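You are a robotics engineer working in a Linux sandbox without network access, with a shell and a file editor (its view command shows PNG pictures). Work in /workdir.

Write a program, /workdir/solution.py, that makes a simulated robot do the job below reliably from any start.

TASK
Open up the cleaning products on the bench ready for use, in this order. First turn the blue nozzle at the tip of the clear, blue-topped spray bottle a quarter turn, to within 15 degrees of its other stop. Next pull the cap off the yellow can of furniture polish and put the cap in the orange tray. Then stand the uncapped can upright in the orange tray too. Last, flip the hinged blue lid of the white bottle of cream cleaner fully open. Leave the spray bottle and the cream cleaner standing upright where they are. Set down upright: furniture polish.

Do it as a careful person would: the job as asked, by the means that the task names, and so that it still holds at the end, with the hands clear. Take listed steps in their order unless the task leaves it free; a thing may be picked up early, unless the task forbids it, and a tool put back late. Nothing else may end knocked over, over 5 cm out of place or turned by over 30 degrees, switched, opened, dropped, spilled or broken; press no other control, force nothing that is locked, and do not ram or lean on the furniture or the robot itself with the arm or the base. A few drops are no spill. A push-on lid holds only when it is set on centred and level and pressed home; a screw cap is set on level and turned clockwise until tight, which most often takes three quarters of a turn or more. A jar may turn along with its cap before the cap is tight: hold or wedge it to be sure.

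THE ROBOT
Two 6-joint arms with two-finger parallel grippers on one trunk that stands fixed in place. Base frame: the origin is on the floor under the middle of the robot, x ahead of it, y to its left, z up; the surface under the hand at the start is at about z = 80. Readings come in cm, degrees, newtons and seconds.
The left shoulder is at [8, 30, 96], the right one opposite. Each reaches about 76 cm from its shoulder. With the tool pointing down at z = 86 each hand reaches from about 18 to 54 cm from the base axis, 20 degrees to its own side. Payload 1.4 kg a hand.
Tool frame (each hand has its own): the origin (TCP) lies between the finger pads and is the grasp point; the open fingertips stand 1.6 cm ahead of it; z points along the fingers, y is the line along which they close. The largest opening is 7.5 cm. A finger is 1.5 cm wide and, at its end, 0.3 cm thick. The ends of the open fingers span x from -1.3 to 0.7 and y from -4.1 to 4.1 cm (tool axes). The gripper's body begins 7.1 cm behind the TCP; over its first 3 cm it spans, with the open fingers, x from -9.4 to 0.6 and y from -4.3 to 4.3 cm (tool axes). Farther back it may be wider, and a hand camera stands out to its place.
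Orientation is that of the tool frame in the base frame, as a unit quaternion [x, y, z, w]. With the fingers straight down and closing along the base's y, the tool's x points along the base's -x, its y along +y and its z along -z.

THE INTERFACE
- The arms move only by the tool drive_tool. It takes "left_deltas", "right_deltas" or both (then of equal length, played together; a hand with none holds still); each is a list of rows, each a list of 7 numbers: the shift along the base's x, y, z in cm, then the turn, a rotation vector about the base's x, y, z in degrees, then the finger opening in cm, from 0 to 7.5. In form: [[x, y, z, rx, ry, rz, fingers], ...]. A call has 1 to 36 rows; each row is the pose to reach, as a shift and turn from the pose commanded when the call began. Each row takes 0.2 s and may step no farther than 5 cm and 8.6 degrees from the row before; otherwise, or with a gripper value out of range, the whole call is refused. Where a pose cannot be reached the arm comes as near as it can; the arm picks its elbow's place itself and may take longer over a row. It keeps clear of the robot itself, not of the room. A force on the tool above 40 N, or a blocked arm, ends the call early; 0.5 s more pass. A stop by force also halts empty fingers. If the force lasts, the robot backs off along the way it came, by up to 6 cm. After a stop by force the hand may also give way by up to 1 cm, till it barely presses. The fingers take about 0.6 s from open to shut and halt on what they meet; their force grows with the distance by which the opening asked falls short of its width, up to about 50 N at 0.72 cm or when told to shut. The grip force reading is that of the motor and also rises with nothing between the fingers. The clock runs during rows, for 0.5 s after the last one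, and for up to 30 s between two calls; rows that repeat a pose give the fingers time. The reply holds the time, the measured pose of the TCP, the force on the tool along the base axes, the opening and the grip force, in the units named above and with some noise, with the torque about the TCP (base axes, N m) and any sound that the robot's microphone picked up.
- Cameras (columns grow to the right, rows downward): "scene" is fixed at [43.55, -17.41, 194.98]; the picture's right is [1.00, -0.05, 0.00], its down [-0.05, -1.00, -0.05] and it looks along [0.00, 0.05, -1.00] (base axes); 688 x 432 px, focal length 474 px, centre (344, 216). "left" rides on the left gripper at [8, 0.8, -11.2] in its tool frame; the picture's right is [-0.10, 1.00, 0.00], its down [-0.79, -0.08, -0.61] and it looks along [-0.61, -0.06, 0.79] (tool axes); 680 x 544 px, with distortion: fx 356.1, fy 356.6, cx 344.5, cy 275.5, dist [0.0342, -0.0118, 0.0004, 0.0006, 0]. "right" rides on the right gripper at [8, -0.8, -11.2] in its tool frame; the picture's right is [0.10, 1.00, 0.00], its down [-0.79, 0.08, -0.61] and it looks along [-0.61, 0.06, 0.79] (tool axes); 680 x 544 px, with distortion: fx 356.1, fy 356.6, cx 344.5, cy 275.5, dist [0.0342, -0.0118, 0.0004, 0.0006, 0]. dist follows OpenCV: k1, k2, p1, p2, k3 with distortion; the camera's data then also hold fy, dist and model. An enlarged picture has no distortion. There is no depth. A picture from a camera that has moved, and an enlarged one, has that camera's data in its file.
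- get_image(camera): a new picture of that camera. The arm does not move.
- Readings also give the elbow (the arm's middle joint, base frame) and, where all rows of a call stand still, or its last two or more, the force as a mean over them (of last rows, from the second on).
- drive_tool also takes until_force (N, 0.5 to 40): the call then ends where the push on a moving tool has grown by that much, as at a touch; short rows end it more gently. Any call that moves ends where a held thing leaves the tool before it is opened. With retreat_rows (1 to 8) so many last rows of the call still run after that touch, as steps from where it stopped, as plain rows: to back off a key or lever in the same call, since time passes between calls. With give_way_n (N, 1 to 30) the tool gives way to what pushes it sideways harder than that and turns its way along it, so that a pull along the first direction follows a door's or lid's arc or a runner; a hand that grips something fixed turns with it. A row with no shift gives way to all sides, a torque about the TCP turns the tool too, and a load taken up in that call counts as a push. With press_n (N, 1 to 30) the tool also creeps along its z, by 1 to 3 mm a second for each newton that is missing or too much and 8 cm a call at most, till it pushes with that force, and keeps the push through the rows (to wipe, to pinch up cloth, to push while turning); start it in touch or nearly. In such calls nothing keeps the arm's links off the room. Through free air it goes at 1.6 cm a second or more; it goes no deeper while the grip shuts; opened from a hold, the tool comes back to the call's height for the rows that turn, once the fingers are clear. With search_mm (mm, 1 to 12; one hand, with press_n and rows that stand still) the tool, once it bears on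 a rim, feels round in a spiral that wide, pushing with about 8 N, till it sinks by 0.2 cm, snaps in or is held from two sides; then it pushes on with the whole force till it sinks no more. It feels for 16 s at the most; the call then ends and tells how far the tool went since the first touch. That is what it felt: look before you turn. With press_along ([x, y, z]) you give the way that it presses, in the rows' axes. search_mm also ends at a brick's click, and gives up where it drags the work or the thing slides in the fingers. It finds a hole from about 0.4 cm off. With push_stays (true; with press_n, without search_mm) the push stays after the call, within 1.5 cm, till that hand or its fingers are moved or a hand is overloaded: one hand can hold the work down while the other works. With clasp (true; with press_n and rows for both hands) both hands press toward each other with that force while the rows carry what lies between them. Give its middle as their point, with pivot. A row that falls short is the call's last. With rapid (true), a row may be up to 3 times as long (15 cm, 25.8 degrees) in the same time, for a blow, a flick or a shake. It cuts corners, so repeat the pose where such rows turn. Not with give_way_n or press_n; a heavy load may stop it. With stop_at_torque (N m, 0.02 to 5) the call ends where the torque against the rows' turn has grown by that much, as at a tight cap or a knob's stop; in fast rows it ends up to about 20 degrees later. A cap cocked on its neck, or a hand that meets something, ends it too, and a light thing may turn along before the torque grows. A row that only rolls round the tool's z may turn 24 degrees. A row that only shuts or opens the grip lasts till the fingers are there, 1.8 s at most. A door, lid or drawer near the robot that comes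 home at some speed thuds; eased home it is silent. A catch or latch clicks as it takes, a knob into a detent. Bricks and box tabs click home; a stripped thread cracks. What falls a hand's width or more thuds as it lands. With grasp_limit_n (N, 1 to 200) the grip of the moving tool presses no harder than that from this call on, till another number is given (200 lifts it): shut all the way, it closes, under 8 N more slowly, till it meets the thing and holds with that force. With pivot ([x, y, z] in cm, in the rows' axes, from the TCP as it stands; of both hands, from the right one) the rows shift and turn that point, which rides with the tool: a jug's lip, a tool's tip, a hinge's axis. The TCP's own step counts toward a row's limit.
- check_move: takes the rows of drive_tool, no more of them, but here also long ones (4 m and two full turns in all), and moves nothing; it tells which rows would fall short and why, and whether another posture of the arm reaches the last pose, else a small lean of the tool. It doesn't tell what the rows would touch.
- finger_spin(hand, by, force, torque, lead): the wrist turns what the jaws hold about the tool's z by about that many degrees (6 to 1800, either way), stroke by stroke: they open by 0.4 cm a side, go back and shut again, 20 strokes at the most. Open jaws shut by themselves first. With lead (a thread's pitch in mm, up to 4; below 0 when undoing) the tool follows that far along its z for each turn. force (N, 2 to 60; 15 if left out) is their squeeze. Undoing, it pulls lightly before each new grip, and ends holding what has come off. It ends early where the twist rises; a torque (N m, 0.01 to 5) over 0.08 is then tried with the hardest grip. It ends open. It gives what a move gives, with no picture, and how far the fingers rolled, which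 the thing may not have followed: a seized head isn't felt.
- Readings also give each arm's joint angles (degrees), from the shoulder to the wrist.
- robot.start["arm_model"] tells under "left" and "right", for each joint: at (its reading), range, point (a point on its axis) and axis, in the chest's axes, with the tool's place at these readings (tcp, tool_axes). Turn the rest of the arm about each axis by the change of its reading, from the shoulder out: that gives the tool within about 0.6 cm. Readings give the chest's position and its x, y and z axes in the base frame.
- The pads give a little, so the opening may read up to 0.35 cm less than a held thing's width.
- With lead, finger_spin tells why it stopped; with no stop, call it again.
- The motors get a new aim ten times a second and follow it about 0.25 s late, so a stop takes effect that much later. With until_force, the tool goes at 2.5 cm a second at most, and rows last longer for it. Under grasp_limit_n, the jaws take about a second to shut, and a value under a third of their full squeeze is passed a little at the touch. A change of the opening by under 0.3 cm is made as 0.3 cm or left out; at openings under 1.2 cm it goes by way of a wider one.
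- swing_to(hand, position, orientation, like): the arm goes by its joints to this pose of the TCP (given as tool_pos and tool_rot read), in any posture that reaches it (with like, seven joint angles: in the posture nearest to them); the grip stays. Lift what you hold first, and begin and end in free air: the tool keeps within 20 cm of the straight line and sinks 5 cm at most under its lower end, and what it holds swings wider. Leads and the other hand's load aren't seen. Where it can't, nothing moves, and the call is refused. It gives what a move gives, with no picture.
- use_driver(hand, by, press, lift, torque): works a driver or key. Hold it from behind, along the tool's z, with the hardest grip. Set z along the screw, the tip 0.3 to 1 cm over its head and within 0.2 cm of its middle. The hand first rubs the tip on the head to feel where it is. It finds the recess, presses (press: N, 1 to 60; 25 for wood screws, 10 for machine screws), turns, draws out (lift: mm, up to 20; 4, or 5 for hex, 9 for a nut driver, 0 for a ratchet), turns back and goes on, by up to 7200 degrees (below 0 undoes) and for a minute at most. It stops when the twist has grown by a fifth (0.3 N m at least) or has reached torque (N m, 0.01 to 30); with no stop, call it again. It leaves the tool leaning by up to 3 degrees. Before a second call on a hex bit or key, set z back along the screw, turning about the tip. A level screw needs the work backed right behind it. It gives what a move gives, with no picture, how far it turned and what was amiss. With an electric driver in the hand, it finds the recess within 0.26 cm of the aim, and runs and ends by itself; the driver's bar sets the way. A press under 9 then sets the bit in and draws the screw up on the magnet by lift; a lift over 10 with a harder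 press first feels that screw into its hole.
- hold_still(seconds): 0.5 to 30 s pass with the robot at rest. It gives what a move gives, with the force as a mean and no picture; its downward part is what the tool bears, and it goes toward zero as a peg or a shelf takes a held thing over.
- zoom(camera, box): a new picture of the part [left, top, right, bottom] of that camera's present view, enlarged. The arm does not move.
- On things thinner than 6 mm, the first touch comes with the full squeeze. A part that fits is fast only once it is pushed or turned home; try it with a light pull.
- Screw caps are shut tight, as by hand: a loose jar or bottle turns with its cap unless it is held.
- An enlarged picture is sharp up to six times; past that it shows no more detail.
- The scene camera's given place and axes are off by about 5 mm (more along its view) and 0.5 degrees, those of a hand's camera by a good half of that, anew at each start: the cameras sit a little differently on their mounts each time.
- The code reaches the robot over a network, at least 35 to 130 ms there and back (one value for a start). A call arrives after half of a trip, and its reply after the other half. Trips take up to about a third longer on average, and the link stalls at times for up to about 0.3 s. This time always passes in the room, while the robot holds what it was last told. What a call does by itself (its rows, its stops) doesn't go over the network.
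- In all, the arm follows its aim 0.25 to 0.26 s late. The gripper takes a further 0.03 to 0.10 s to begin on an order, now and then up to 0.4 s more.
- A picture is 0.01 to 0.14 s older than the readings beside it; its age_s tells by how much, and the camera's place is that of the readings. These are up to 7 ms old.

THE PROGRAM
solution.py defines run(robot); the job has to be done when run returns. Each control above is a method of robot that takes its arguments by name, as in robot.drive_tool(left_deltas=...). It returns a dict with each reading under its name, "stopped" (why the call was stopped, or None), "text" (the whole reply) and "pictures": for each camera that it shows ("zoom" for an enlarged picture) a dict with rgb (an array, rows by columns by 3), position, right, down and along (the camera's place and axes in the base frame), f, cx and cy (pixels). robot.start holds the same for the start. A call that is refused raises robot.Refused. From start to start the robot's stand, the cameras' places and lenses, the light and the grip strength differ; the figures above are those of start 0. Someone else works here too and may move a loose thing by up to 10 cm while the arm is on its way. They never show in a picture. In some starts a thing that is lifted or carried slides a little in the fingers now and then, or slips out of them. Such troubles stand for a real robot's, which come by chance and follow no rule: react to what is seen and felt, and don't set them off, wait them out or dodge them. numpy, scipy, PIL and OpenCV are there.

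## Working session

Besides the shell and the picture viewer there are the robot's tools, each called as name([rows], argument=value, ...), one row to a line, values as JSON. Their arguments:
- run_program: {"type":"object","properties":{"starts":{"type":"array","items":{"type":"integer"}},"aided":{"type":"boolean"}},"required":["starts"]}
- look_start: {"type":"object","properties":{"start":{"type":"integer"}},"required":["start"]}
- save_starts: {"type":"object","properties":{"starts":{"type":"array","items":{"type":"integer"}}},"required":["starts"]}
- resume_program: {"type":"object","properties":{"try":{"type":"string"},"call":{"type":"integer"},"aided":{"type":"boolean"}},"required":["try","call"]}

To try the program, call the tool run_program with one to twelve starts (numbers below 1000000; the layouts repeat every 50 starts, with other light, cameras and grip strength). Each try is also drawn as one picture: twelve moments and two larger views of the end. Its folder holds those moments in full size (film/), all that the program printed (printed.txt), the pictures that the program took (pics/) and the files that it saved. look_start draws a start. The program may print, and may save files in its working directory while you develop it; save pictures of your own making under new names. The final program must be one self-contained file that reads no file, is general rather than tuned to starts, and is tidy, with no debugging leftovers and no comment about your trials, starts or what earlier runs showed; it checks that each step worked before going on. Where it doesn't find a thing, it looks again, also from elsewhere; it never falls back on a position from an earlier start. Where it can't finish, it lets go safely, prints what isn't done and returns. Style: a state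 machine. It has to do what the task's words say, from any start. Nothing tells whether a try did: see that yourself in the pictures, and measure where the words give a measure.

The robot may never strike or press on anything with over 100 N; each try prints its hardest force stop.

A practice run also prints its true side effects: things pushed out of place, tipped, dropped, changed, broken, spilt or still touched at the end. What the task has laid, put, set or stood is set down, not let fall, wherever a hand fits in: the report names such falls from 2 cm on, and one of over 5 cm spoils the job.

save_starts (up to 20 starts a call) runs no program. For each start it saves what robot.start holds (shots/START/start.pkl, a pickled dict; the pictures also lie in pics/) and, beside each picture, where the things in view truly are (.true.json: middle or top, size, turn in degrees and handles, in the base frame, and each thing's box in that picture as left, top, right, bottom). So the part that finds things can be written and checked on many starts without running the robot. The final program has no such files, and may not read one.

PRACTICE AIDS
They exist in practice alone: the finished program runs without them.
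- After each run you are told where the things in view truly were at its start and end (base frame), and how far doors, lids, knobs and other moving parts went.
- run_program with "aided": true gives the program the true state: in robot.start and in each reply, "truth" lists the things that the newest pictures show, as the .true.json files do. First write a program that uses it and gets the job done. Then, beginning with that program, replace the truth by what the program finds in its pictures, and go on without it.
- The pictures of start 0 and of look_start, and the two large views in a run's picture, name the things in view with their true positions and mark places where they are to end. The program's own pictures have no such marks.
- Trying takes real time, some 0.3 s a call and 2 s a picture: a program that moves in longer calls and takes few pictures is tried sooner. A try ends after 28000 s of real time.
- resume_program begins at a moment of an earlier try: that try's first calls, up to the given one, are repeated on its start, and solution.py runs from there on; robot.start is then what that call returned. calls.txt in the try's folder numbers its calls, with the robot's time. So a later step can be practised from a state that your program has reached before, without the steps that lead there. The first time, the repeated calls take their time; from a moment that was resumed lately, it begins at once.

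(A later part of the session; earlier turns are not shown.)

```bash
cd /workdir/src; cat g_main.py z_dev.py z_fault.py
```

```text
# ---------------------------------------------------------------- the state machine

class State(enum.Enum):
    PREPARE = 'clear the view'
    SURVEY = 'look the bench over'
    NOZZLE = "turn the spray bottle's nozzle"
    UNCAP = 'pull the cap off the can'
    STOW_CAP = 'put the cap in the tray'
    STOW_CAN = 'stand the can upright in the tray'
    LID = "flip the cream cleaner's lid open"
    MAKE_ROOM = 'move the can out of the way'
    UNLOAD = 'empty the hands'
    RECOVER = 'let go and draw back'
    GIVE_UP = 'leave off safely'
    END = 'end'


class Job:
    """Each state has a method that returns the next state.

    Every step is followed by SURVEY, which checks what is done and picks the first step that is not.
    Trouble in any state leads to its remedy, which is RECOVER unless another is listed.
    """
    REMEDIES = {Cramped: State.MAKE_ROOM, BadHold: State.UNLOAD}
    TRIES = {State.NOZZLE: 5, State.UNCAP: 6, State.STOW_CAP: 8, State.STOW_CAN: 10, State.LID: 6,
             State.MAKE_ROOM: 3, State.UNLOAD: 8, State.RECOVER: 25}

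    def __init__(self, robot):
        self.rig = Rig(robot)
        self.bench = Bench(self.rig)
        self.nozzle, self.polish, self.lid = Nozzle(self.bench), Polish(self.bench), Lid(self.bench)
        self.visits = collections.Counter()

    def undone(self):
        """The steps that are left, in their order, each with the things that it needs."""
        bench = self.bench
        steps = [(State.NOZZLE, self.nozzle.done(), [bench.spray]),
                 (State.UNCAP, not bench.capped(), [bench.can, bench.tray]),
                 (State.STOW_CAP, bench.in_tray(bench.cap), [bench.cap, bench.tray]),
                 (State.STOW_CAN, bench.in_tray(bench.can) and bench.can.stands, [bench.can, bench.tray]),
                 (State.LID, self.lid.done(), [bench.cream])]
        return {state: things for state, done, things in steps if not done}

    def prepare(self):
        for arm, side in zip(self.rig.arms, (1, -1)):
            arm.line(np.array([28.0, 33 * side, 102]), tool(0, 65), 3)
            self.bench.park(arm)
            arm.align_camera()
        return State.SURVEY

    def survey(self):
        bench, loads = self.bench, [arm.held for arm in self.rig.arms if arm.held]
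        self.clear()
        unseen = bench.scan([thing for thing in bench.things if thing not in loads])
        if not loads:
            bench.seek([thing for thing in unseen if thing.lost or thing not in bench.loose])
        state, needed = next(iter(self.undone().items()), (State.END, []))
        lost = [thing for thing in needed if thing.lost and thing not in loads]
        if loads and (lost or self.visits[state] == self.TRIES[state] - 2):
            return State.UNLOAD
        for thing in lost:
            print(f'The {thing.name} is not to be found.')
        return State.GIVE_UP if lost else state

    def turn_nozzle(self):
        self.nozzle.turn()
        return State.SURVEY

    def uncap(self):
        self.polish.uncap()
        return State.SURVEY

    def stow_cap(self):
        self.polish.stow(self.bench.cap)
        return State.SURVEY

    def stow_can(self):
        self.polish.stow(self.bench.can)
        return State.SURVEY

    def flip_lid(self):
        self.lid.flip()
        return State.SURVEY

    def make_room(self):
        self.polish.make_room()
        return State.SURVEY

    def recover(self):
        for arm in self.rig.arms:
            if arm.held and not arm.grips():
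                self.polish.write_off(arm)
            elif not arm.held:
                self.let_go(arm)
        return State.SURVEY

    def unload(self):
        for arm in self.rig.arms:
            if arm.held:
                self.polish.put_back(arm)
                self.bench.park(arm)
        return State.SURVEY

    def give_up(self):
        for action in (self.recover, self.unload, self.recover, self.unload, self.clear):
            with contextlib.suppress(Trouble, self.rig.robot.Refused):
                action()
        for arm in self.rig.arms:
            if arm.held:
                print(f'The {arm.side} hand found no safe place for the {arm.held.name}.')
        return State.END

    def clear(self):
        """Park the empty hands."""
        for arm in self.rig.arms:
            if not arm.held:
                self.bench.park(arm)

    def let_go(self, arm):
        """Stop pushing, free the fingers and back them away from whatever they are near."""
        if gap(arm.spheres(arm.joints()), self.bench.obstacles(arm)) > 3:
            return
        arm.exert(np.zeros(3), 3)
        width = arm.reading('gripper_width')
        if arm.opening == 0 and width > 0.5:
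            arm.grip(min(width + 2, WIDE_OPEN), rows=5)
        position, axes = arm.pose()
        with contextlib.suppress(Trouble):
            arm.line(position - 8 * axes[:, 2] + 0.5 * UP, step=1)

    def run(self):
        actions = {State.PREPARE: self.prepare, State.SURVEY: self.survey, State.NOZZLE: self.turn_nozzle,
                   State.UNCAP: self.uncap, State.STOW_CAP: self.stow_cap, State.STOW_CAN: self.stow_can,
                   State.LID: self.flip_lid, State.MAKE_ROOM: self.make_room, State.UNLOAD: self.unload,
                   State.RECOVER: self.recover, State.GIVE_UP: self.give_up}
        state = State.PREPARE
        while state is not State.END:
            if self.visits[state] == self.TRIES.get(state):
                state = State.GIVE_UP
            self.visits[state] += 1
            try:
                state = actions[state]()
            except (Trouble, self.rig.robot.Refused) as trouble:
                print(f'Could not {state.value}: {trouble}.')
                state = self.REMEDIES.get(type(trouble), State.RECOVER)
        for state in self.undone():
            print(f'Not done: {state.value}.')


def run(robot):
    Job(robot).run()

# dev only
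import pickle, builtins
np.set_printoptions(suppress=True, linewidth=200)
DEV = dict(log=[], truth={}, fits=[])
_out = open('out.txt', 'w')
def print(*a):
    _out.write(' '.join(str(x) for x in a) + '\n'); _out.flush()
def _note(r):
    for t in r.get('truth', []): DEV['truth'][t['name']] = t
def tr(fresh=True):
    if 'rig' not in DEV: return
    rig = DEV['rig']
    if 'truth' not in rig.robot.start: return
    if fresh: rig.picture('scene')
    T = DEV['truth']
    old = DEV.get('shown', {}); DEV['shown'] = {n: str(T[n].get('centre')) + str(T[n].get('now')) for n in T}
    print('   T', *[f"{s}={T[n].get('centre')}/{T[n].get('now', T[n].get('tilt'))}" for s, n in (('noz', 'blue nozzle'), ('trig', 'blue trigger'), ('spr', 'blue-topped spray bottle'), ('can', 'furniture polish can'), ('cap', 'lid'), ('flip', 'cream cleaner flip lid'), ('cream', 'cream cleaner'), ('tray', 'plastic tray')) if n in T and s != 'trig' and DEV['shown'][n] != old.get(n)])
def watch(arm, thing):
    arm.look(thing.place[None], 5); tr(False)
_pic = Rig.picture
def picture(self, camera, box=None):
    DEV['rig'] = self
    v = _pic(self, camera, box); _note(self.readings); DEV['n'] = DEV.get('n', 0) + 1; v.camera = camera; v.n = DEV['n']
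    return v
Rig.picture = picture
_fit = Shape.fit
def fit(self, view, guesses, radius, spread, prior=None):
    outs = _fit(self, view, guesses, radius, spread, prior); out = outs[0]
    name = [k for k, v in globals().items() if v is self][0]
    k = len(DEV['fits'])
    DEV['fits'].append(dict(name=name, prior=prior, view=dict(view.__dict__, rgb=view.rgb.astype(np.float16)), guesses=guesses, radius=radius, spread=spread, out=out, truth=dict(DEV['truth'])))
    print(f'  fit{k}', name, view.camera, 'q %.2f' % out[1], out[0].round(2), *([] if prior is None else ['d', (out[0] - prior).round(2)]))
    im = view.rgb.clip(0, 255).astype(np.uint8); a, b, t, n = self.contour(view, out[0]); P = self.points(out[0])
    for u in view.pixel(P[a] + t * (P[b] - P[a])): cv2.circle(im, (int(u[0] * 16 - 8), int(u[1] * 16 - 8)), 16, (0, 255, 0), -1, cv2.LINE_AA, 4)
    cv2.imwrite(f'fit{k:02d}.jpg', im[..., ::-1])
    return outs
Shape.fit = fit
_refine = NOZZLE_ALONE.refine
def refine(view, state, prior, spread):
    if state[6] == 0:
        tr(); DEV['fits'].append(dict(name='NOZZLE_ALONE', prior=prior, view=dict(view.__dict__, rgb=view.rgb.astype(np.float16)), spread=spread, truth=dict(DEV['truth'])))
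    return _refine(view, state, prior, spread)
NOZZLE_ALONE.refine = refine
_cal = Arm.calibrate
def calibrate(self, thing, state, covariance):
    o = _cal(self, thing, state, covariance); print('     cal', self.offset.round(1), self.shift.round(1), '->', o.round(2)); return o
Arm.calibrate = calibrate
_settle = Arm.settle
def settle(self, position, axes, *a, **k):
    n = DEV.get('calls', 0); _settle(self, position, axes, *a, **k); print('  settle', DEV['calls'] - n, (self.pose()[0] - position).round(2))
Arm.settle = settle
def _wrap(cls, name, show, truth=False):
    f = getattr(cls, name)
    def g(self, *a, **k):
        r = f(self, *a, **k); print(' ', name, show(self, r, *a))
        if truth: tr()
        return r
    setattr(cls, name, g)
_wrap(Nozzle, 'read', lambda s, r: f"{s.angle:.1f}({DEV['truth'].get('blue nozzle', {}).get('now')})")
_wrap(Nozzle, 'plan', lambda s, r: np.round(r, 1))
_wrap(Polish, 'plan_pull', lambda s, r: [round(bearing(g[1][:, 2])) for g in r])
_wrap(Polish, 'plan_landing', lambda s, r, *a: r)
_wrap(Polish, 'check_hold', lambda s, r, arm: arm.held.state.round(1), True)
_wrap(Polish, 'sinkage', lambda s, r, arm: round(r, 1))
_wrap(Polish, 'release', lambda s, r, arm: '', True)
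_wrap(Lid, 'look', lambda s, r: round(r, 1), True)
_drive = Rig.drive
def drive(self, commands, **o):
    DEV['calls'] = DEV.get('calls', 0) + 1; DEV['rig'] = self
    try: _drive(self, commands, **o)
    finally:
        t = self.readings['text']
        for a in commands:
            L = np.linalg.norm(a.nominal.pose(a.command)[0] - a.read_pose()[0])
            if L > 2.9 and a.held: print('  LEAD', a.side, round(L, 2))
        for w in ('sound', 'heard', 'click', 'thud', 'short'):
            if self.readings['stopped']: print('  STOPPED', self.readings['stopped']); break
            if w in t: print('  SAID', [l for l in t.split('\n') if w in l]); break
Rig.drive = drive
_uncap = Polish.uncap
def uncap(self):
    DEV['pull'] = 0
    _uncap(self)
Polish.uncap = uncap
_drive2 = Rig.drive
def drive2(self, commands, **o):
    try: _drive2(self, commands, **o)
    finally:
        if len(commands) == 2:
            l, r = self.arms
            print('  PULL', DEV['pull'] + 4, 'dz %.2f' % (l.pose()[0][2] - r.pose()[0][2]), 'F', l.reading('contact_force'), r.reading('contact_force'), 'lead', [round(float(np.linalg.norm(a.nominal.pose(a.command)[0] - a.read_pose()[0])), 2) for a in (l, r)], 'M', l.reading('moment'), 'w', l.reading('gripper_width'), l.reading('grip_force')); DEV['pull'] += 1
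Rig.drive = drive2
def _state(name, label):
    f = getattr(Job, name)
    def g(self):
        print('STATE', label); tr(); return f(self)
    setattr(Job, name, g)
for _n, _l in dict(prepare='PREPARE', survey='SURVEY', turn_nozzle='NOZZLE', uncap='UNCAP', stow_cap='STOW_CAP', stow_can='STOW_CAN', flip_lid='LID', make_room='MAKE_ROOM', unload='UNLOAD', recover='RECOVER', give_up='GIVE_UP').items(): _state(_n, _l)
_align = Arm.align_camera
def align(self): _align(self); print('align', bool(self.mount.any()), self.mount.round(2))
Arm.align_camera = align
def save():
    pickle.dump(DEV['fits'], open('fits.pkl', 'wb'))
_run = run
def run(robot):
    try: _run(robot)
    except Exception:
        import traceback; print(traceback.format_exc())
    save()

# dev only: self-made faults, chosen by the start number's thousands
import os, re
_m = re.search(r'start(\d+)', os.getcwd())
MODE = int(_m[1]) // 1000 if _m else 0
print('DEV mode', MODE, os.getcwd())
ONCE = set()
def once(k):
    if k in ONCE: return False
    ONCE.add(k); return True
if 0 < MODE < 100:
    Nozzle.done = lambda self: True
    Lid.done = lambda self: True
def drop(arm):
    arm.rig.readings = arm.rig.robot.drive_tool(**{f'{arm.side}_deltas': [[0, 0, 0, 0, 0, 0, 7.0]] * 6 + [[0, 0, 0, 0, 0, 0, 7.0]] * 2})
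    tr(); print('DEV dropped')
_hoist = Polish.hoist
def hoist(self, arm):
    if MODE in (1, 2) and arm.held is self.can and once('h'):
        pos, ax = arm.pose(); arm.opening = 6.2; arm.grip(6.2)
        arm.line(pos + (4.3 if MODE == 1 else 7.5) * UP + 1.0 * ax[:, 2], step=1); arm.grip(0, grasp_limit_n=200); print('DEV slid', arm.reading('gripper_width'))
        if MODE == 2: raise Trouble('DEV left the tool')
        arm.rise = 1
        arm.line(arm.pose()[0] + 2.5 * UP, step=1); self.check_hold(arm); return
    _hoist(self, arm)
    if MODE == 5 and arm.held is self.cap and once('h'):
        arm.line(arm.pose()[0] - 1.5 * UP, step=1); drop(arm); raise Trouble('DEV left the tool')
Polish.hoist = hoist
_travel = Bench.travel
def travel(self, arm, goal, wanted=3.5):
    share = {3: 0.15, 4: 1.0, 8: 0.4, 9: 0.7}.get(MODE) if arm.held is self.can else {6: 0.35, 7: 0.8}.get(MODE) if arm.held else None
    if share and once('t'):
        p0, p1 = arm.pose(), arm.chain.pose(goal)
        mid = p0[0] + share * (p1[0] - p0[0]); mid[2] = max(mid[2], p0[0][2] - 4) if arm.held is self.cap and share < .5 else mid[2]
        arm.line(mid, step=1.5); drop(arm); raise Trouble('DEV left the tool')
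    _travel(self, arm, goal, wanted)
Bench.travel = travel

_uncap2 = Job.uncap
def uncap2(self):
    if 10 <= MODE < 20 and once('m'):
        b, can = self.bench, self.bench.can
        old = can.state.copy()
        shift = {10: (10, 0), 11: (7, -7), 12: (0, -10), 13: (-5, -8), 14: (9, 3), 15: (-4, 2)}[MODE]
        spots = np.array([[*(old[:2] + shift), BENCH, np.inf]])
        self.polish.carry(can, spots, np.zeros(1)); b.park(self.rig.right); b.park(self.rig.left)
        for a in self.rig.arms: a.sightings = {}
        can.put(old); tr(); print('DEV moved the can')
    return _uncap2(self)
Job.uncap = uncap2
```

```bash
cd /workdir/src; cat a_geo.py b_vis.py c_things.py
```

```text
"""Open a spray bottle's nozzle, a can of polish and a cream cleaner's flip lid.

Things are found in the scene camera and measured again with the camera of the hand that
works on them, by fitting their outlines. Each measurement also calibrates that arm's joints.
Lengths are in cm, angles in degrees and forces in newtons, all in the base frame.
"""
import collections
import contextlib
import enum
import itertools

import cv2
import numpy as np
from scipy.linalg import block_diag
from scipy.optimize import least_squares
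from scipy.spatial import ConvexHull
from scipy.spatial.distance import cdist
from scipy.spatial.transform import Rotation

BENCH = 80.0
UP = np.array([0.0, 0.0, 1.0])


class Trouble(Exception):
    """A step did not go as planned."""


class Cramped(Trouble):
    """The hands have no room for a step while the can stands where it does."""


class BadHold(Trouble):
    """A load has to be set down and taken anew."""


# ---------------------------------------------------------------- geometry

def turn(vector):
    """Rotation matrix of a rotation vector."""
    return Rotation.from_rotvec(np.array(vector, float), degrees=True).as_matrix()


def turn_of(matrix):
    """Rotation vector of a rotation matrix."""
    return Rotation.from_matrix(matrix).as_rotvec(degrees=True)


def unit(vector):
    return np.asarray(vector, float) / np.linalg.norm(vector)


def bearing(vector):
    return np.degrees(np.arctan2(vector[1], vector[0]))


def tilt(start, end):
    """Rotation vector of the least turn from one direction to another."""
    across = np.cross(start, end)
    size = np.linalg.norm(across)
    return across / max(size, 1e-9) * np.degrees(np.arctan2(size, np.dot(start, end)))


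def tool(yaw, pitch, roll=0.0):
    """Tool axes for fingers that point toward yaw and pitch below level; at roll 0 the jaws are level."""
    return turn([0, 0, yaw]) @ turn([0, 90 + pitch, 0]) @ turn([0, 0, roll])


def ring(radius, z, count=48):
    angles = np.arange(count) * 2 * np.pi / count
    return np.c_[radius * np.cos(angles), radius * np.sin(angles), np.full(count, z)]


def lathe(*profile):
    return np.vstack([ring(radius, z) for radius, z in profile])


def block(xs, ys, zs):
    return np.array(list(itertools.product(xs, ys, zs)), float)


def slab(profile, half_width):
    return np.array([[x, y, z] for x, z in profile for y in (-half_width, half_width)], float)


def rounded(half_x, half_y, corner, z):
    """Outline of a level rectangle with round corners."""
    arc = ring(corner, z, 16) @ turn([0, 0, 11.25]).T
    return arc + np.sign(arc) * [half_x - corner, half_y - corner, 0]


def beads(*knots):
    """Overlapping spheres (x, y, z, radius) along a chain of such spheres."""
    knots = np.array(knots, float)
    runs = [np.linspace(a, b, 2 + int(np.linalg.norm((b - a)[:3]) / max(0.6, 0.4 * (a[3] + b[3]))))
            for a, b in zip(knots, knots[1:])]
    return np.vstack(runs or [knots])


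def moved(spheres, position, axes):
    return np.c_[spheres[:, :3] @ axes.T + position, spheres[:, 3]]


def gap(first, second):
    """Least distance between two sets of spheres."""
    return (cdist(first[:, :3], second[:, :3]) - first[:, 3:] - second[:, 3]).min()


def choose(options, rate, plenty):
    """Of (bonus, option) pairs, the option with the best sum of bonus and rate; None if no rate is over 1."""
    top, choice = -np.inf, None
    for bonus, option in sorted(options, key=lambda pair: -pair[0]):
        if bonus + plenty <= top:
            break
        value = min(plenty, rate(option))
        if value > 1 and bonus + value > top:
            top, choice = bonus + value, option
    return choice


class Chain:
    """Kinematics of one arm."""
    BENT_ELBOW = 22.0

    def __init__(self, model, chest):
        self.used = [i for i, axis in enumerate(model['axis']) if np.linalg.norm(axis) > 0.5]
        self.at = np.array(model['at'])[self.used]
        self.low, self.high = np.array(model['range'])[self.used].T
        self.low[2] = self.BENT_ELBOW
        self.points = np.array(model['point'])[self.used] + chest
        self.axes = np.array([unit(model['axis'][i]) for i in self.used])
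        self.tcp = np.array(model['tcp']) + chest
        self.tool_axes = Rotation.from_matrix(np.array(model['tool_axes']).T).as_matrix()

    def links(self, joints):
        """Tool position, tool axes, and a point on and the direction of each joint's axis."""
        axes, shift, points, directions = np.eye(3), np.zeros(3), [], []
        for point, axis, step in zip(self.points, self.axes, turn(self.axes * (joints - self.at)[:, None])):
            points.append(axes @ point + shift)
            directions.append(axes @ axis)
            shift = shift + axes @ (point - step @ point)
            axes = axes @ step
        return axes @ self.tcp + shift, axes @ self.tool_axes, np.array(points), np.array(directions)

    def pose(self, joints):
        return self.links(joints)[:2]

    def jacobian(self, joints, point=None):
        """Shift of a point that rides with the tool, and the tool's turn, per degree of each joint."""
        tcp, _, points, directions = self.links(joints)
        return np.vstack([np.radians(np.cross(directions, (tcp if point is None else point) - points)).T, directions.T])

    def solve(self, position, axes, joints):
        """Joint angles for a pose, from a first guess, and by how much they miss it."""
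        weights = np.array([1, 1, 1, 0.35, 0.35, 0.35])
        for _ in range(30):
            now, now_axes = self.pose(joints)
            error = np.r_[position - now, turn_of(axes @ now_axes.T)] * weights
            if np.linalg.norm(error) < 0.005:
                break
            slope = self.jacobian(joints) * weights[:, None]
            step = np.linalg.solve(slope.T @ slope + 1.5e-4 * np.eye(6), slope.T @ error)
            joints = np.clip(joints + step * min(1, 25 / np.abs(step).max()), self.low - 8, self.high + 8)
        return joints, np.linalg.norm(error)

    def margin(self, joints):
        return min((joints - self.low).min(), (self.high - joints).min())


# ---------------------------------------------------------------- pictures

def colour_gains(rgb):
    """Factors that take out a camera's colour cast, given that most of the room is grey."""
    pixels = rgb.reshape(-1, 3).astype(np.float32)
    grey = np.median(pixels[np.ptp(pixels, axis=1) < 0.45 * pixels.max(1)], axis=0)
    return grey.mean() / grey


class View:
    """A picture with its camera's place, and the solids known to stand in front of things."""

    def __init__(self, picture, gains=1.0):
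        self.rgb = cv2.GaussianBlur(picture['rgb'].astype(np.float32) * gains, (0, 0), 1.0)
        self.axes = np.array([picture['right'], picture['down'], picture['along']], float)
        self.origin = np.array(picture['position'], float)
        self.focal = np.array([picture['f'], picture.get('fy', picture['f'])], float)
        self.centre = np.array([picture['cx'], picture['cy']], float)
        self.size = np.array(self.rgb.shape[1::-1], float)
        self.screens = []

    def carry(self, old, new):
        """Move the camera along with a frame that goes from one pose to another."""
        change = new[1] @ old[1].T
        self.origin = new[0] + change @ (self.origin - old[0])
        self.axes = self.axes @ change.T
        return self

    def pixel(self, points):
        local = (np.asarray(points) - self.origin) @ self.axes.T
        return self.centre + self.focal * local[..., :2] / np.maximum(local[..., 2:], 1.0)

    def ray(self, pixels):
        flat = (np.asarray(pixels, float) - self.centre) / self.focal
        return np.concatenate([flat, np.ones(flat.shape[:-1] + (1,))], -1) @ self.axes

    def depth(self, point):
        return (point - self.origin) @ self.axes[2]

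    def scale(self, point):
        return self.focal[0] / self.depth(point)

    def at_height(self, pixels, z):
        rays = self.ray(pixels)
        return self.origin + rays * (z - self.origin[2]) / rays[..., 2:]

    def box(self, points, spare):
        """Zoom box that shows these points, with so many cm to spare around them."""
        pixels = self.pixel(points)
        low, high = pixels.min(0), pixels.max(0)
        half = (high - low) / 2 + spare * self.scale(np.mean(points, 0))
        half = self.size * np.clip((half / self.size).max(), 1 / 12, 1 / 2)
        middle = np.clip((low + high) / 2, half, self.size - half)
        return [int(edge) for edge in (*(middle - half), *(middle + half))]

    def shows(self, points):
        """The share of the box around these points that lies in the picture."""
        pixels = self.pixel(points)
        return np.prod(np.ptp(np.clip(pixels, 0, self.size), axis=0) / np.ptp(pixels, axis=0))

    def tint(self, colour):
        """How strongly each pixel shows a colour, and where it does so clearly."""
        r, g, b = self.rgb.transpose(2, 0, 1)
        if colour == 'blue':
            score = b - g
            return score, (score > 0.16 * b + 4) & (b > 1.15 * r)
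        if colour == 'yellow':
            score = 1.5 * np.maximum(np.minimum(g, r) - b - 0.24 * np.abs(r - b), 0)
            return score, (score > 0.16 * r + 4) & (g < 1.05 * r)
        score = r - (g + b) / 2
        return score, (score > 0.42 * r + 6) & (g < 0.56 * r)

    def sample(self, colour, points):
        """Whether the picture shows a colour at each of these points."""
        pixels = np.clip(self.pixel(points), 0, self.size - 1).astype(int)
        return self.tint(colour)[1][pixels[..., 1], pixels[..., 0]]


def patches(mask, least):
    """Pixel coordinates of each connected patch of a mask, largest first."""
    _, labels, stats, _ = cv2.connectedComponentsWithStats(mask.astype(np.uint8))
    order = 1 + np.argsort(-stats[1:, cv2.CC_STAT_AREA])
    return [np.argwhere(labels == k)[:, ::-1] + 0.5 for k in order if stats[k, cv2.CC_STAT_AREA] >= least]


def pierces(solid, eye, points, reach):
    """Which sight lines meet a convex solid before reach times their way to the points."""
    planes = ConvexHull(solid).equations
    slopes = (points - eye) @ planes[:, :3].T
    shares = -(planes[:, :3] @ eye + planes[:, 3]) / np.where(np.abs(slopes) < 1e-9, 1e-9, slopes)
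    enter = np.where(slopes < 0, shares, -np.inf).max(1)
    leave = np.where(slopes < 0, np.inf, shares).min(1)
    return (enter < leave) & (leave > 0) & (enter < reach)


def find_edges(layers, pixels, normals, span):
    """Offset along each normal to where the first layer falls or the others change, and that edge's strength."""
    steps = np.arange(-span - 3, span + 4, dtype=np.float32)
    probes = (pixels[:, None] - 0.5 + normals[:, None] * steps[:, None]).astype(np.float32)
    profile = cv2.remap(layers, probes[..., 0], probes[..., 1], cv2.INTER_LINEAR, borderMode=cv2.BORDER_REPLICATE)
    change, steps = profile[:, :-2] - profile[:, 2:], steps[1:-1]
    drop = np.maximum(change[..., 0], 0) + np.linalg.norm(change[..., 1:], axis=2)
    near = (drop * np.exp(-0.5 * (steps / span) ** 2))[:, 2:-2].argmax(1)[:, None] + np.arange(5)
    weights = np.take_along_axis(drop, near, 1) ** 2 + 1e-6
    return (weights * steps[near]).sum(1) / weights.sum(1), np.sqrt(weights.max(1))


class Shape:
    """A thing's coloured convex parts and the uncoloured ones that may cover them.

    A state is (x, y, z, lean about x, lean about y, yaw, angle of the moving part).
    """

    def __init__(self, colour, parts, covers=(), moving=(), hinge=((0, 0, 0), (0, 0, 1)),
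                 seams=(), solid=None, plain=0.0, habit=0.0, reach=0.5, enough=0.6):
        self.colour, self.parts, self.covers, self.moving = colour, list(parts), list(covers), list(moving)
        self.pivot, self.axis = np.array(hinge, float)
        self.seams = seams      # the parts whose outline also shows where they lie before another
        self.solid = solid      # how many of the parts are of solid colour, if not all
        self.plain = plain      # how much edges of any colour count
        self.habit = habit      # how much a degree of yaw counts against a fit, where little shows which way it faces
        self.reach = reach      # how far from the outline edges are first looked for
        self.enough = enough    # the share of the outline that has to fit

    @staticmethod
    def axes(state):
        return turn([state[3], state[4], 0]) @ turn([0, 0, state[5]])

    def placed(self, state):
        """The parts and the covers in the base frame."""
        axes, swing = self.axes(state), turn(self.axis * state[6])
        parts = [(part - self.pivot) @ swing.T + self.pivot for part in self.moving] + self.parts
        return [p @ axes.T + state[:3] for p in parts], [c @ axes.T + state[:3] for c in self.covers]

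    def points(self, state):
        return np.vstack(self.placed(state)[0])

    def contour(self, view, state):
        """Samples of the visible outline: the two vertices each lies between, its share, its normal."""
        parts, covers = self.placed(state)
        samples, base = [], 0
        for k, part in enumerate(parts):
            corners = view.pixel(part)
            a = ConvexHull(corners).vertices
            b = np.roll(a, -1)
            sides = corners[b] - corners[a]
            lengths = np.linalg.norm(sides, axis=1)
            ends = np.r_[0, np.cumsum(lengths)]
            along = np.arange(2, ends[-1], max(4, ends[-1] / 300))
            i = np.searchsorted(ends, along) - 1
            shares = ((along - ends[i]) / lengths[i])[:, None]
            normals = sides[i, ::-1] * [1, -1] / lengths[i, None]
            spots = part[a[i]] + shares * (part[b[i]] - part[a[i]])
            pixels, outward = view.pixel(spots), 0.08 * normals @ view.axes[:2]
            seen = ((pixels > 4) & (pixels < view.size - 4)).all(1)
            for other in parts[:k] + parts[k + 1:]:
                seen &= ~pierces(other, view.origin, spots + outward, 1 if k in self.seams else np.inf)
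            for other in covers + view.screens:
                seen &= ~pierces(other, view.origin, spots - outward, 1)
            samples.append(np.c_[base + a[i], base + b[i], shares, normals][seen])
            base += len(part)
        samples = np.vstack(samples)
        return samples[:, 0].astype(int), samples[:, 1].astype(int), samples[:, 2:3], samples[:, 3:]

    def search(self, view, guesses, radius):
        """Slide each guess's silhouette over its colour; the match, the state there and the guess, best first."""
        shrink = min(1.0, 10 / view.scale(guesses[0][:3]))
        mask = view.tint(self.colour)[1].astype(np.float32)
        image = cv2.resize(mask, None, fx=shrink, fy=shrink, interpolation=cv2.INTER_AREA)
        found = []
        for guess in guesses:
            outlines = [view.pixel(part) * shrink for part in self.placed(guess)[0][:self.solid]]
            low, high = np.floor(np.vstack(outlines).min(0)) - 6, np.ceil(np.vstack(outlines).max(0)) + 6
            inside = np.zeros((high - low).astype(int)[::-1], np.uint8)
            for outline in outlines:
                cv2.fillConvexPoly(inside, cv2.convexHull(((outline - low - 0.5) * 16).astype(np.int32)), 1, shift=4)
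            rim = cv2.dilate(inside, np.ones((9, 9))) - inside
            pattern = (inside / inside.sum() - 0.8 * rim / rim.sum()).astype(np.float32)
            pad = max(pattern.shape)
            match = cv2.matchTemplate(np.pad(image, pad), pattern, cv2.TM_CCORR)
            shifts = (np.indices(match.shape)[::-1].transpose(1, 2, 0) - pad - low) / shrink
            match = match - 0.15 * (shifts ** 2).sum(2) / (radius * view.scale(guess[:3])) ** 2
            best = np.unravel_index(match.argmax(), match.shape)
            place = view.origin + view.ray(view.pixel(guess[:3]) + shifts[best]) * view.depth(guess[:3])
            found.append((match[best], np.r_[place, guess[3:]], guess))
        return sorted(found, key=lambda item: -item[0])

    def refine(self, view, state, prior, spread):
        """Pull the outline onto the picture's edges: the state, the share that fits, its covariance."""
        stiffness = np.diag(1 / np.asarray(spread, float) ** 2)
        layers = np.dstack([view.tint(self.colour)[0], self.plain * view.rgb]).astype(np.float32)
        for reach in np.geomspace(self.reach, 0.09, 7):
            a, b, shares, normals = self.contour(view, state)
            if len(a) < 20 or view.depth(state[:3]) < 6:
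                return state, 0.0, None

            def pixels(trial):
                points = self.points(trial)
                return view.pixel(points[a] + shares * (points[b] - points[a]))

            now, span = pixels(state), max(3, int(reach * view.scale(state[:3])))
            offsets, strength = find_edges(layers, now, normals, span)
            trust = np.minimum(1, strength / max(4.0, np.median(strength))) ** 2
            slope = np.array([((pixels(state + e) - now) * normals).sum(1) * 100 for e in np.eye(7) * 0.01]).T
            step = np.zeros(7)
            for width in (1, 0.6, 0.4, 0.3, 0.25):
                weights = trust / (1 + ((offsets - slope @ step) / (width * span)) ** 2) ** 2 / span ** 2
                information = slope.T @ (slope * weights[:, None]) + stiffness
                step = np.linalg.solve(information, slope.T @ (weights * offsets) + stiffness @ (prior - state))
            state = state + step
        misses = (offsets - slope @ step) / max(1.2, 0.05 * view.scale(state[:3]))
        return state, np.mean(np.exp(-0.5 * misses ** 2) * (trust > 0.1)), np.linalg.inv(information)

    def fit(self, view, guesses, radius, spread, prior=None):
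        """The fits that grow out of these guesses, best first; spread is the doubt about the prior, else about each guess."""
        found = self.search(view, guesses, radius)[:14 if prior is None else 4]
        starts = [(state, guess if prior is None else prior) for _, state, guess in found]
        if prior is not None or len(guesses) == 1:
            middle = guesses[0] if prior is None else prior
            shifts = np.vstack([np.zeros(3), ring(self.reach, 0, 6 * (prior is None)) @ view.axes])
            starts += [(middle + np.r_[shift, np.zeros(4)], middle) for shift in shifts]
        return sorted((self.refine(view, *start, spread) for start in starts),
                      key=lambda fit: self.habit * abs(fit[0][5]) - fit[1])

# ---------------------------------------------------------------- the things

SPRAY_AXIS = np.array([-5.4, 0, 0])
CAN_RADIUS = 2.85
LID_HINGE = np.array([2.0, 0, -0.3])

NOZZLE = np.vstack([rounded(0.75, 0.75, 0.47, -0.9), rounded(0.63, 0.63, 0.43, 0.83), rounded(0.56, 0.56, 0.38, 0.91),
                    block((-0.67, 0.67), (-0.35, 0.35), [0.79]), block((-0.35, 0.35), (-0.67, 0.67), [0.79])])[:, [2, 0, 1]]
SPRAY = Shape(
    'blue', moving=[NOZZLE], hinge=((0, 0, 0), (-1, 0, 0)), enough=0.5,
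    parts=[slab([(-1.14, -1.24), (-0.19, -2.66), (-0.81, -3.79), (-2.34, -3.1), (-2.38, -2.0)], 0.52),
           slab([(-0.19, -2.66), (1.0, -3.81), (-0.02, -4.35), (-0.81, -3.79)], 0.52),
           slab([(1.0, -3.81), (1.96, -4.73), (1.45, -5.39), (-0.02, -4.35)], 0.52),
           slab([(1.96, -4.73), (3.98, -6.1), (3.74, -6.51), (1.45, -5.39)], 0.52),
           lathe((1.7, -6.46), (1.7, -4.79), (1.58, -4.64)) + SPRAY_AXIS],
    covers=[slab([(-0.88, 0.8), (-0.88, -1.3), (-2.4, -2.05), (-4.2, -2.9), (-7, -2.7), (-8.3, -0.8), (-4, 0.85)], 1.0),
            lathe((1.6, -4.66), (1.35, -2.8)) + SPRAY_AXIS])
NOZZLE_ALONE = Shape('blue', [], moving=[NOZZLE], hinge=((0, 0, 0), (-1, 0, 0)), reach=0.2)
CAP_SHELL = lathe((2.84, -2.63), (2.76, 2.18), (2.68, 2.45), (2.4, 2.55), (1.2, 2.6))
CAN_WALL = lathe((2.78, -18.4), (2.78, -2.98))
CAPPED_CAN = Shape('yellow', [CAP_SHELL, CAN_WALL], seams=(0, 1), solid=1, plain=0.6, reach=1.3, enough=0.55)
CAN_HEAD = [lathe((2.72, -2.9), (2.3, -1.85), (1.5, -0.8)), lathe((1.53, -0.8), (1.53, -0.5)), lathe((0.78, -0.5), (0.75, 0.7))]
OPEN_CAN = Shape('yellow', [CAN_WALL, *CAN_HEAD], seams=(0, 1, 2, 3), plain=0.7, reach=0.7, enough=0.45)
CAP = Shape('yellow', [CAP_SHELL], plain=0.2, enough=0.5)
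FLIP_TOP = Shape('blue', [lathe((2.0, -1.93), (2.0, -0.5))], hinge=(LID_HINGE, (0, 1, 0)), seams=(1,), habit=0.001,
                 moving=[lathe((1.98, -0.45), (1.98, 0.28), (1.92, 0.41), (1.78, 0.47)),
                         block((-2.35, -1.7), (-0.73, 0.73), (-0.33, -0.06))])
TRAY = Shape('orange', [np.vstack([rounded(13.5, 11.3, 2.2, 0), rounded(13.5, 11.3, 2.2, -0.6), rounded(11.7, 9.5, 2, -5.2)])],
             reach=4.5)
TRAY_WALLS = [np.vstack([block((side * 12.2, side * 13.6), (-11.3, 11.3), [0.4]), block([side * 11.5], (-9.5, 9.5), [-5])])
              for side in (-1, 1)]
TRAY_WALLS += [np.vstack([block((-13.5, 13.5), (side * 10, side * 11.4), [0.4]), block((-11.7, 11.7), [side * 9.3], [-5])])
               for side in (-1, 1)]

SPRAY_BULK = np.vstack([beads((-5.4, 0, -23, 4), (-5.4, 0, -16, 4), (-5.4, 0, -10, 2.2), (-5.4, 0, -3, 1.7)),
                        beads((-10, 0, -0.8, 0.8), (-7, 0, -0.7, 1.3), (-1.9, 0, -0.2, 1.1), (0, 0, 0, 0.9)),
                        beads((-1.4, 0, -2.7, 1), (1.7, 0, -5.05, 0.6), (3.8, 0, -6.3, 0.5))])
CAN_BULK = beads((0, 0, -17, CAN_RADIUS), (0, 0, -2.3, CAN_RADIUS))
CAP_BULK = np.vstack([beads((0, 0, 0, CAN_RADIUS)), np.c_[ring(1.85, 1.6, 8), np.ones(8)]])
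CREAM_BULK = np.vstack([beads((0, y, -19, 2.4), (0, y, -7, 2.4), (0, 0, -1.3, 2)) for y in (-1.7, 1.7)])
TRAY_BULK = np.vstack([beads(*[(*corner, 0.8) for corner in np.vstack([wall, wall[:1]])])
                       for wall in (rounded(12.8, 10.6, 2, -0.8)[::2], rounded(12.2, 10, 2, -3)[::2])])


def standing(height, yaws=(0,)):
    return [np.array([0, 0, BENCH + height, 0, 0, yaw, 0], float) for yaw in yaws]


def leaning(height, lean, headings):
    return [np.r_[0, 0, BENCH + height, lean * turn([0, 0, heading])[:, 1], 0] for heading in headings]


def tumbled(height):
    return standing(height) + leaning(height, 28, range(0, 360, 45)) + leaning(height, 60, range(0, 360, 45))


def stands(state):
    return np.linalg.norm(state[3:5]) < 30


class Thing:
    """What is known of one thing: its shape, the room it takes and where it was last seen."""

    def __init__(self, name, shape, bulk, patch, stances, yaw=0.01, weight=0.0, wobble=1.0):
        self.name, self.shape, self.bulk, self.weight = name, shape, bulk, weight
        self.patch = patch                       # least and greatest area of its colour in a picture, in cm2
        self.stances = stances                   # lists of states worth trying when looking for it, standing ones first
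        self.yaw = yaw                           # how far its yaw may be from the nearest of those
        self.wobble = wobble                     # how many times less sure its lean is than that of other things
        self.height = stances[0][0][2] - BENCH   # of its origin, when it stands
        self.state = self.anchor = None
        self.lost = True

    @property
    def place(self):
        return self.state[:3].copy()

    @property
    def axes(self):
        return Shape.axes(self.state)

    @property
    def stands(self):
        return stands(self.state)

    def spheres(self, state=None):
        state = self.state if state is None else state
        return moved(self.bulk, state[:3], Shape.axes(state))

    def guesses(self, stances, view, pixel):
        """A state for each of these stances, with the middle of its colour at this pixel."""
        stances = [np.r_[stance[:6], 0 if self.state is None else self.state[6]] for stance in stances]
        middles = [self.shape.points(stance).mean(0) for stance in stances]
        return [stance + np.r_[view.at_height(pixel, middle[2]) - middle, np.zeros(4)]
                for stance, middle in zip(stances, middles)]

    def put(self, state, doubt=0.3):
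        """Take it to stand on the bench here; sightings from now on calibrate the arms against that."""
        self.state = np.r_[state[:2], BENCH + self.height, 0, 0, state[5:]]
        self.anchor = (*self.state[:6], doubt, doubt, 0.25, 0.3, 0.3, 5 * doubt)
```

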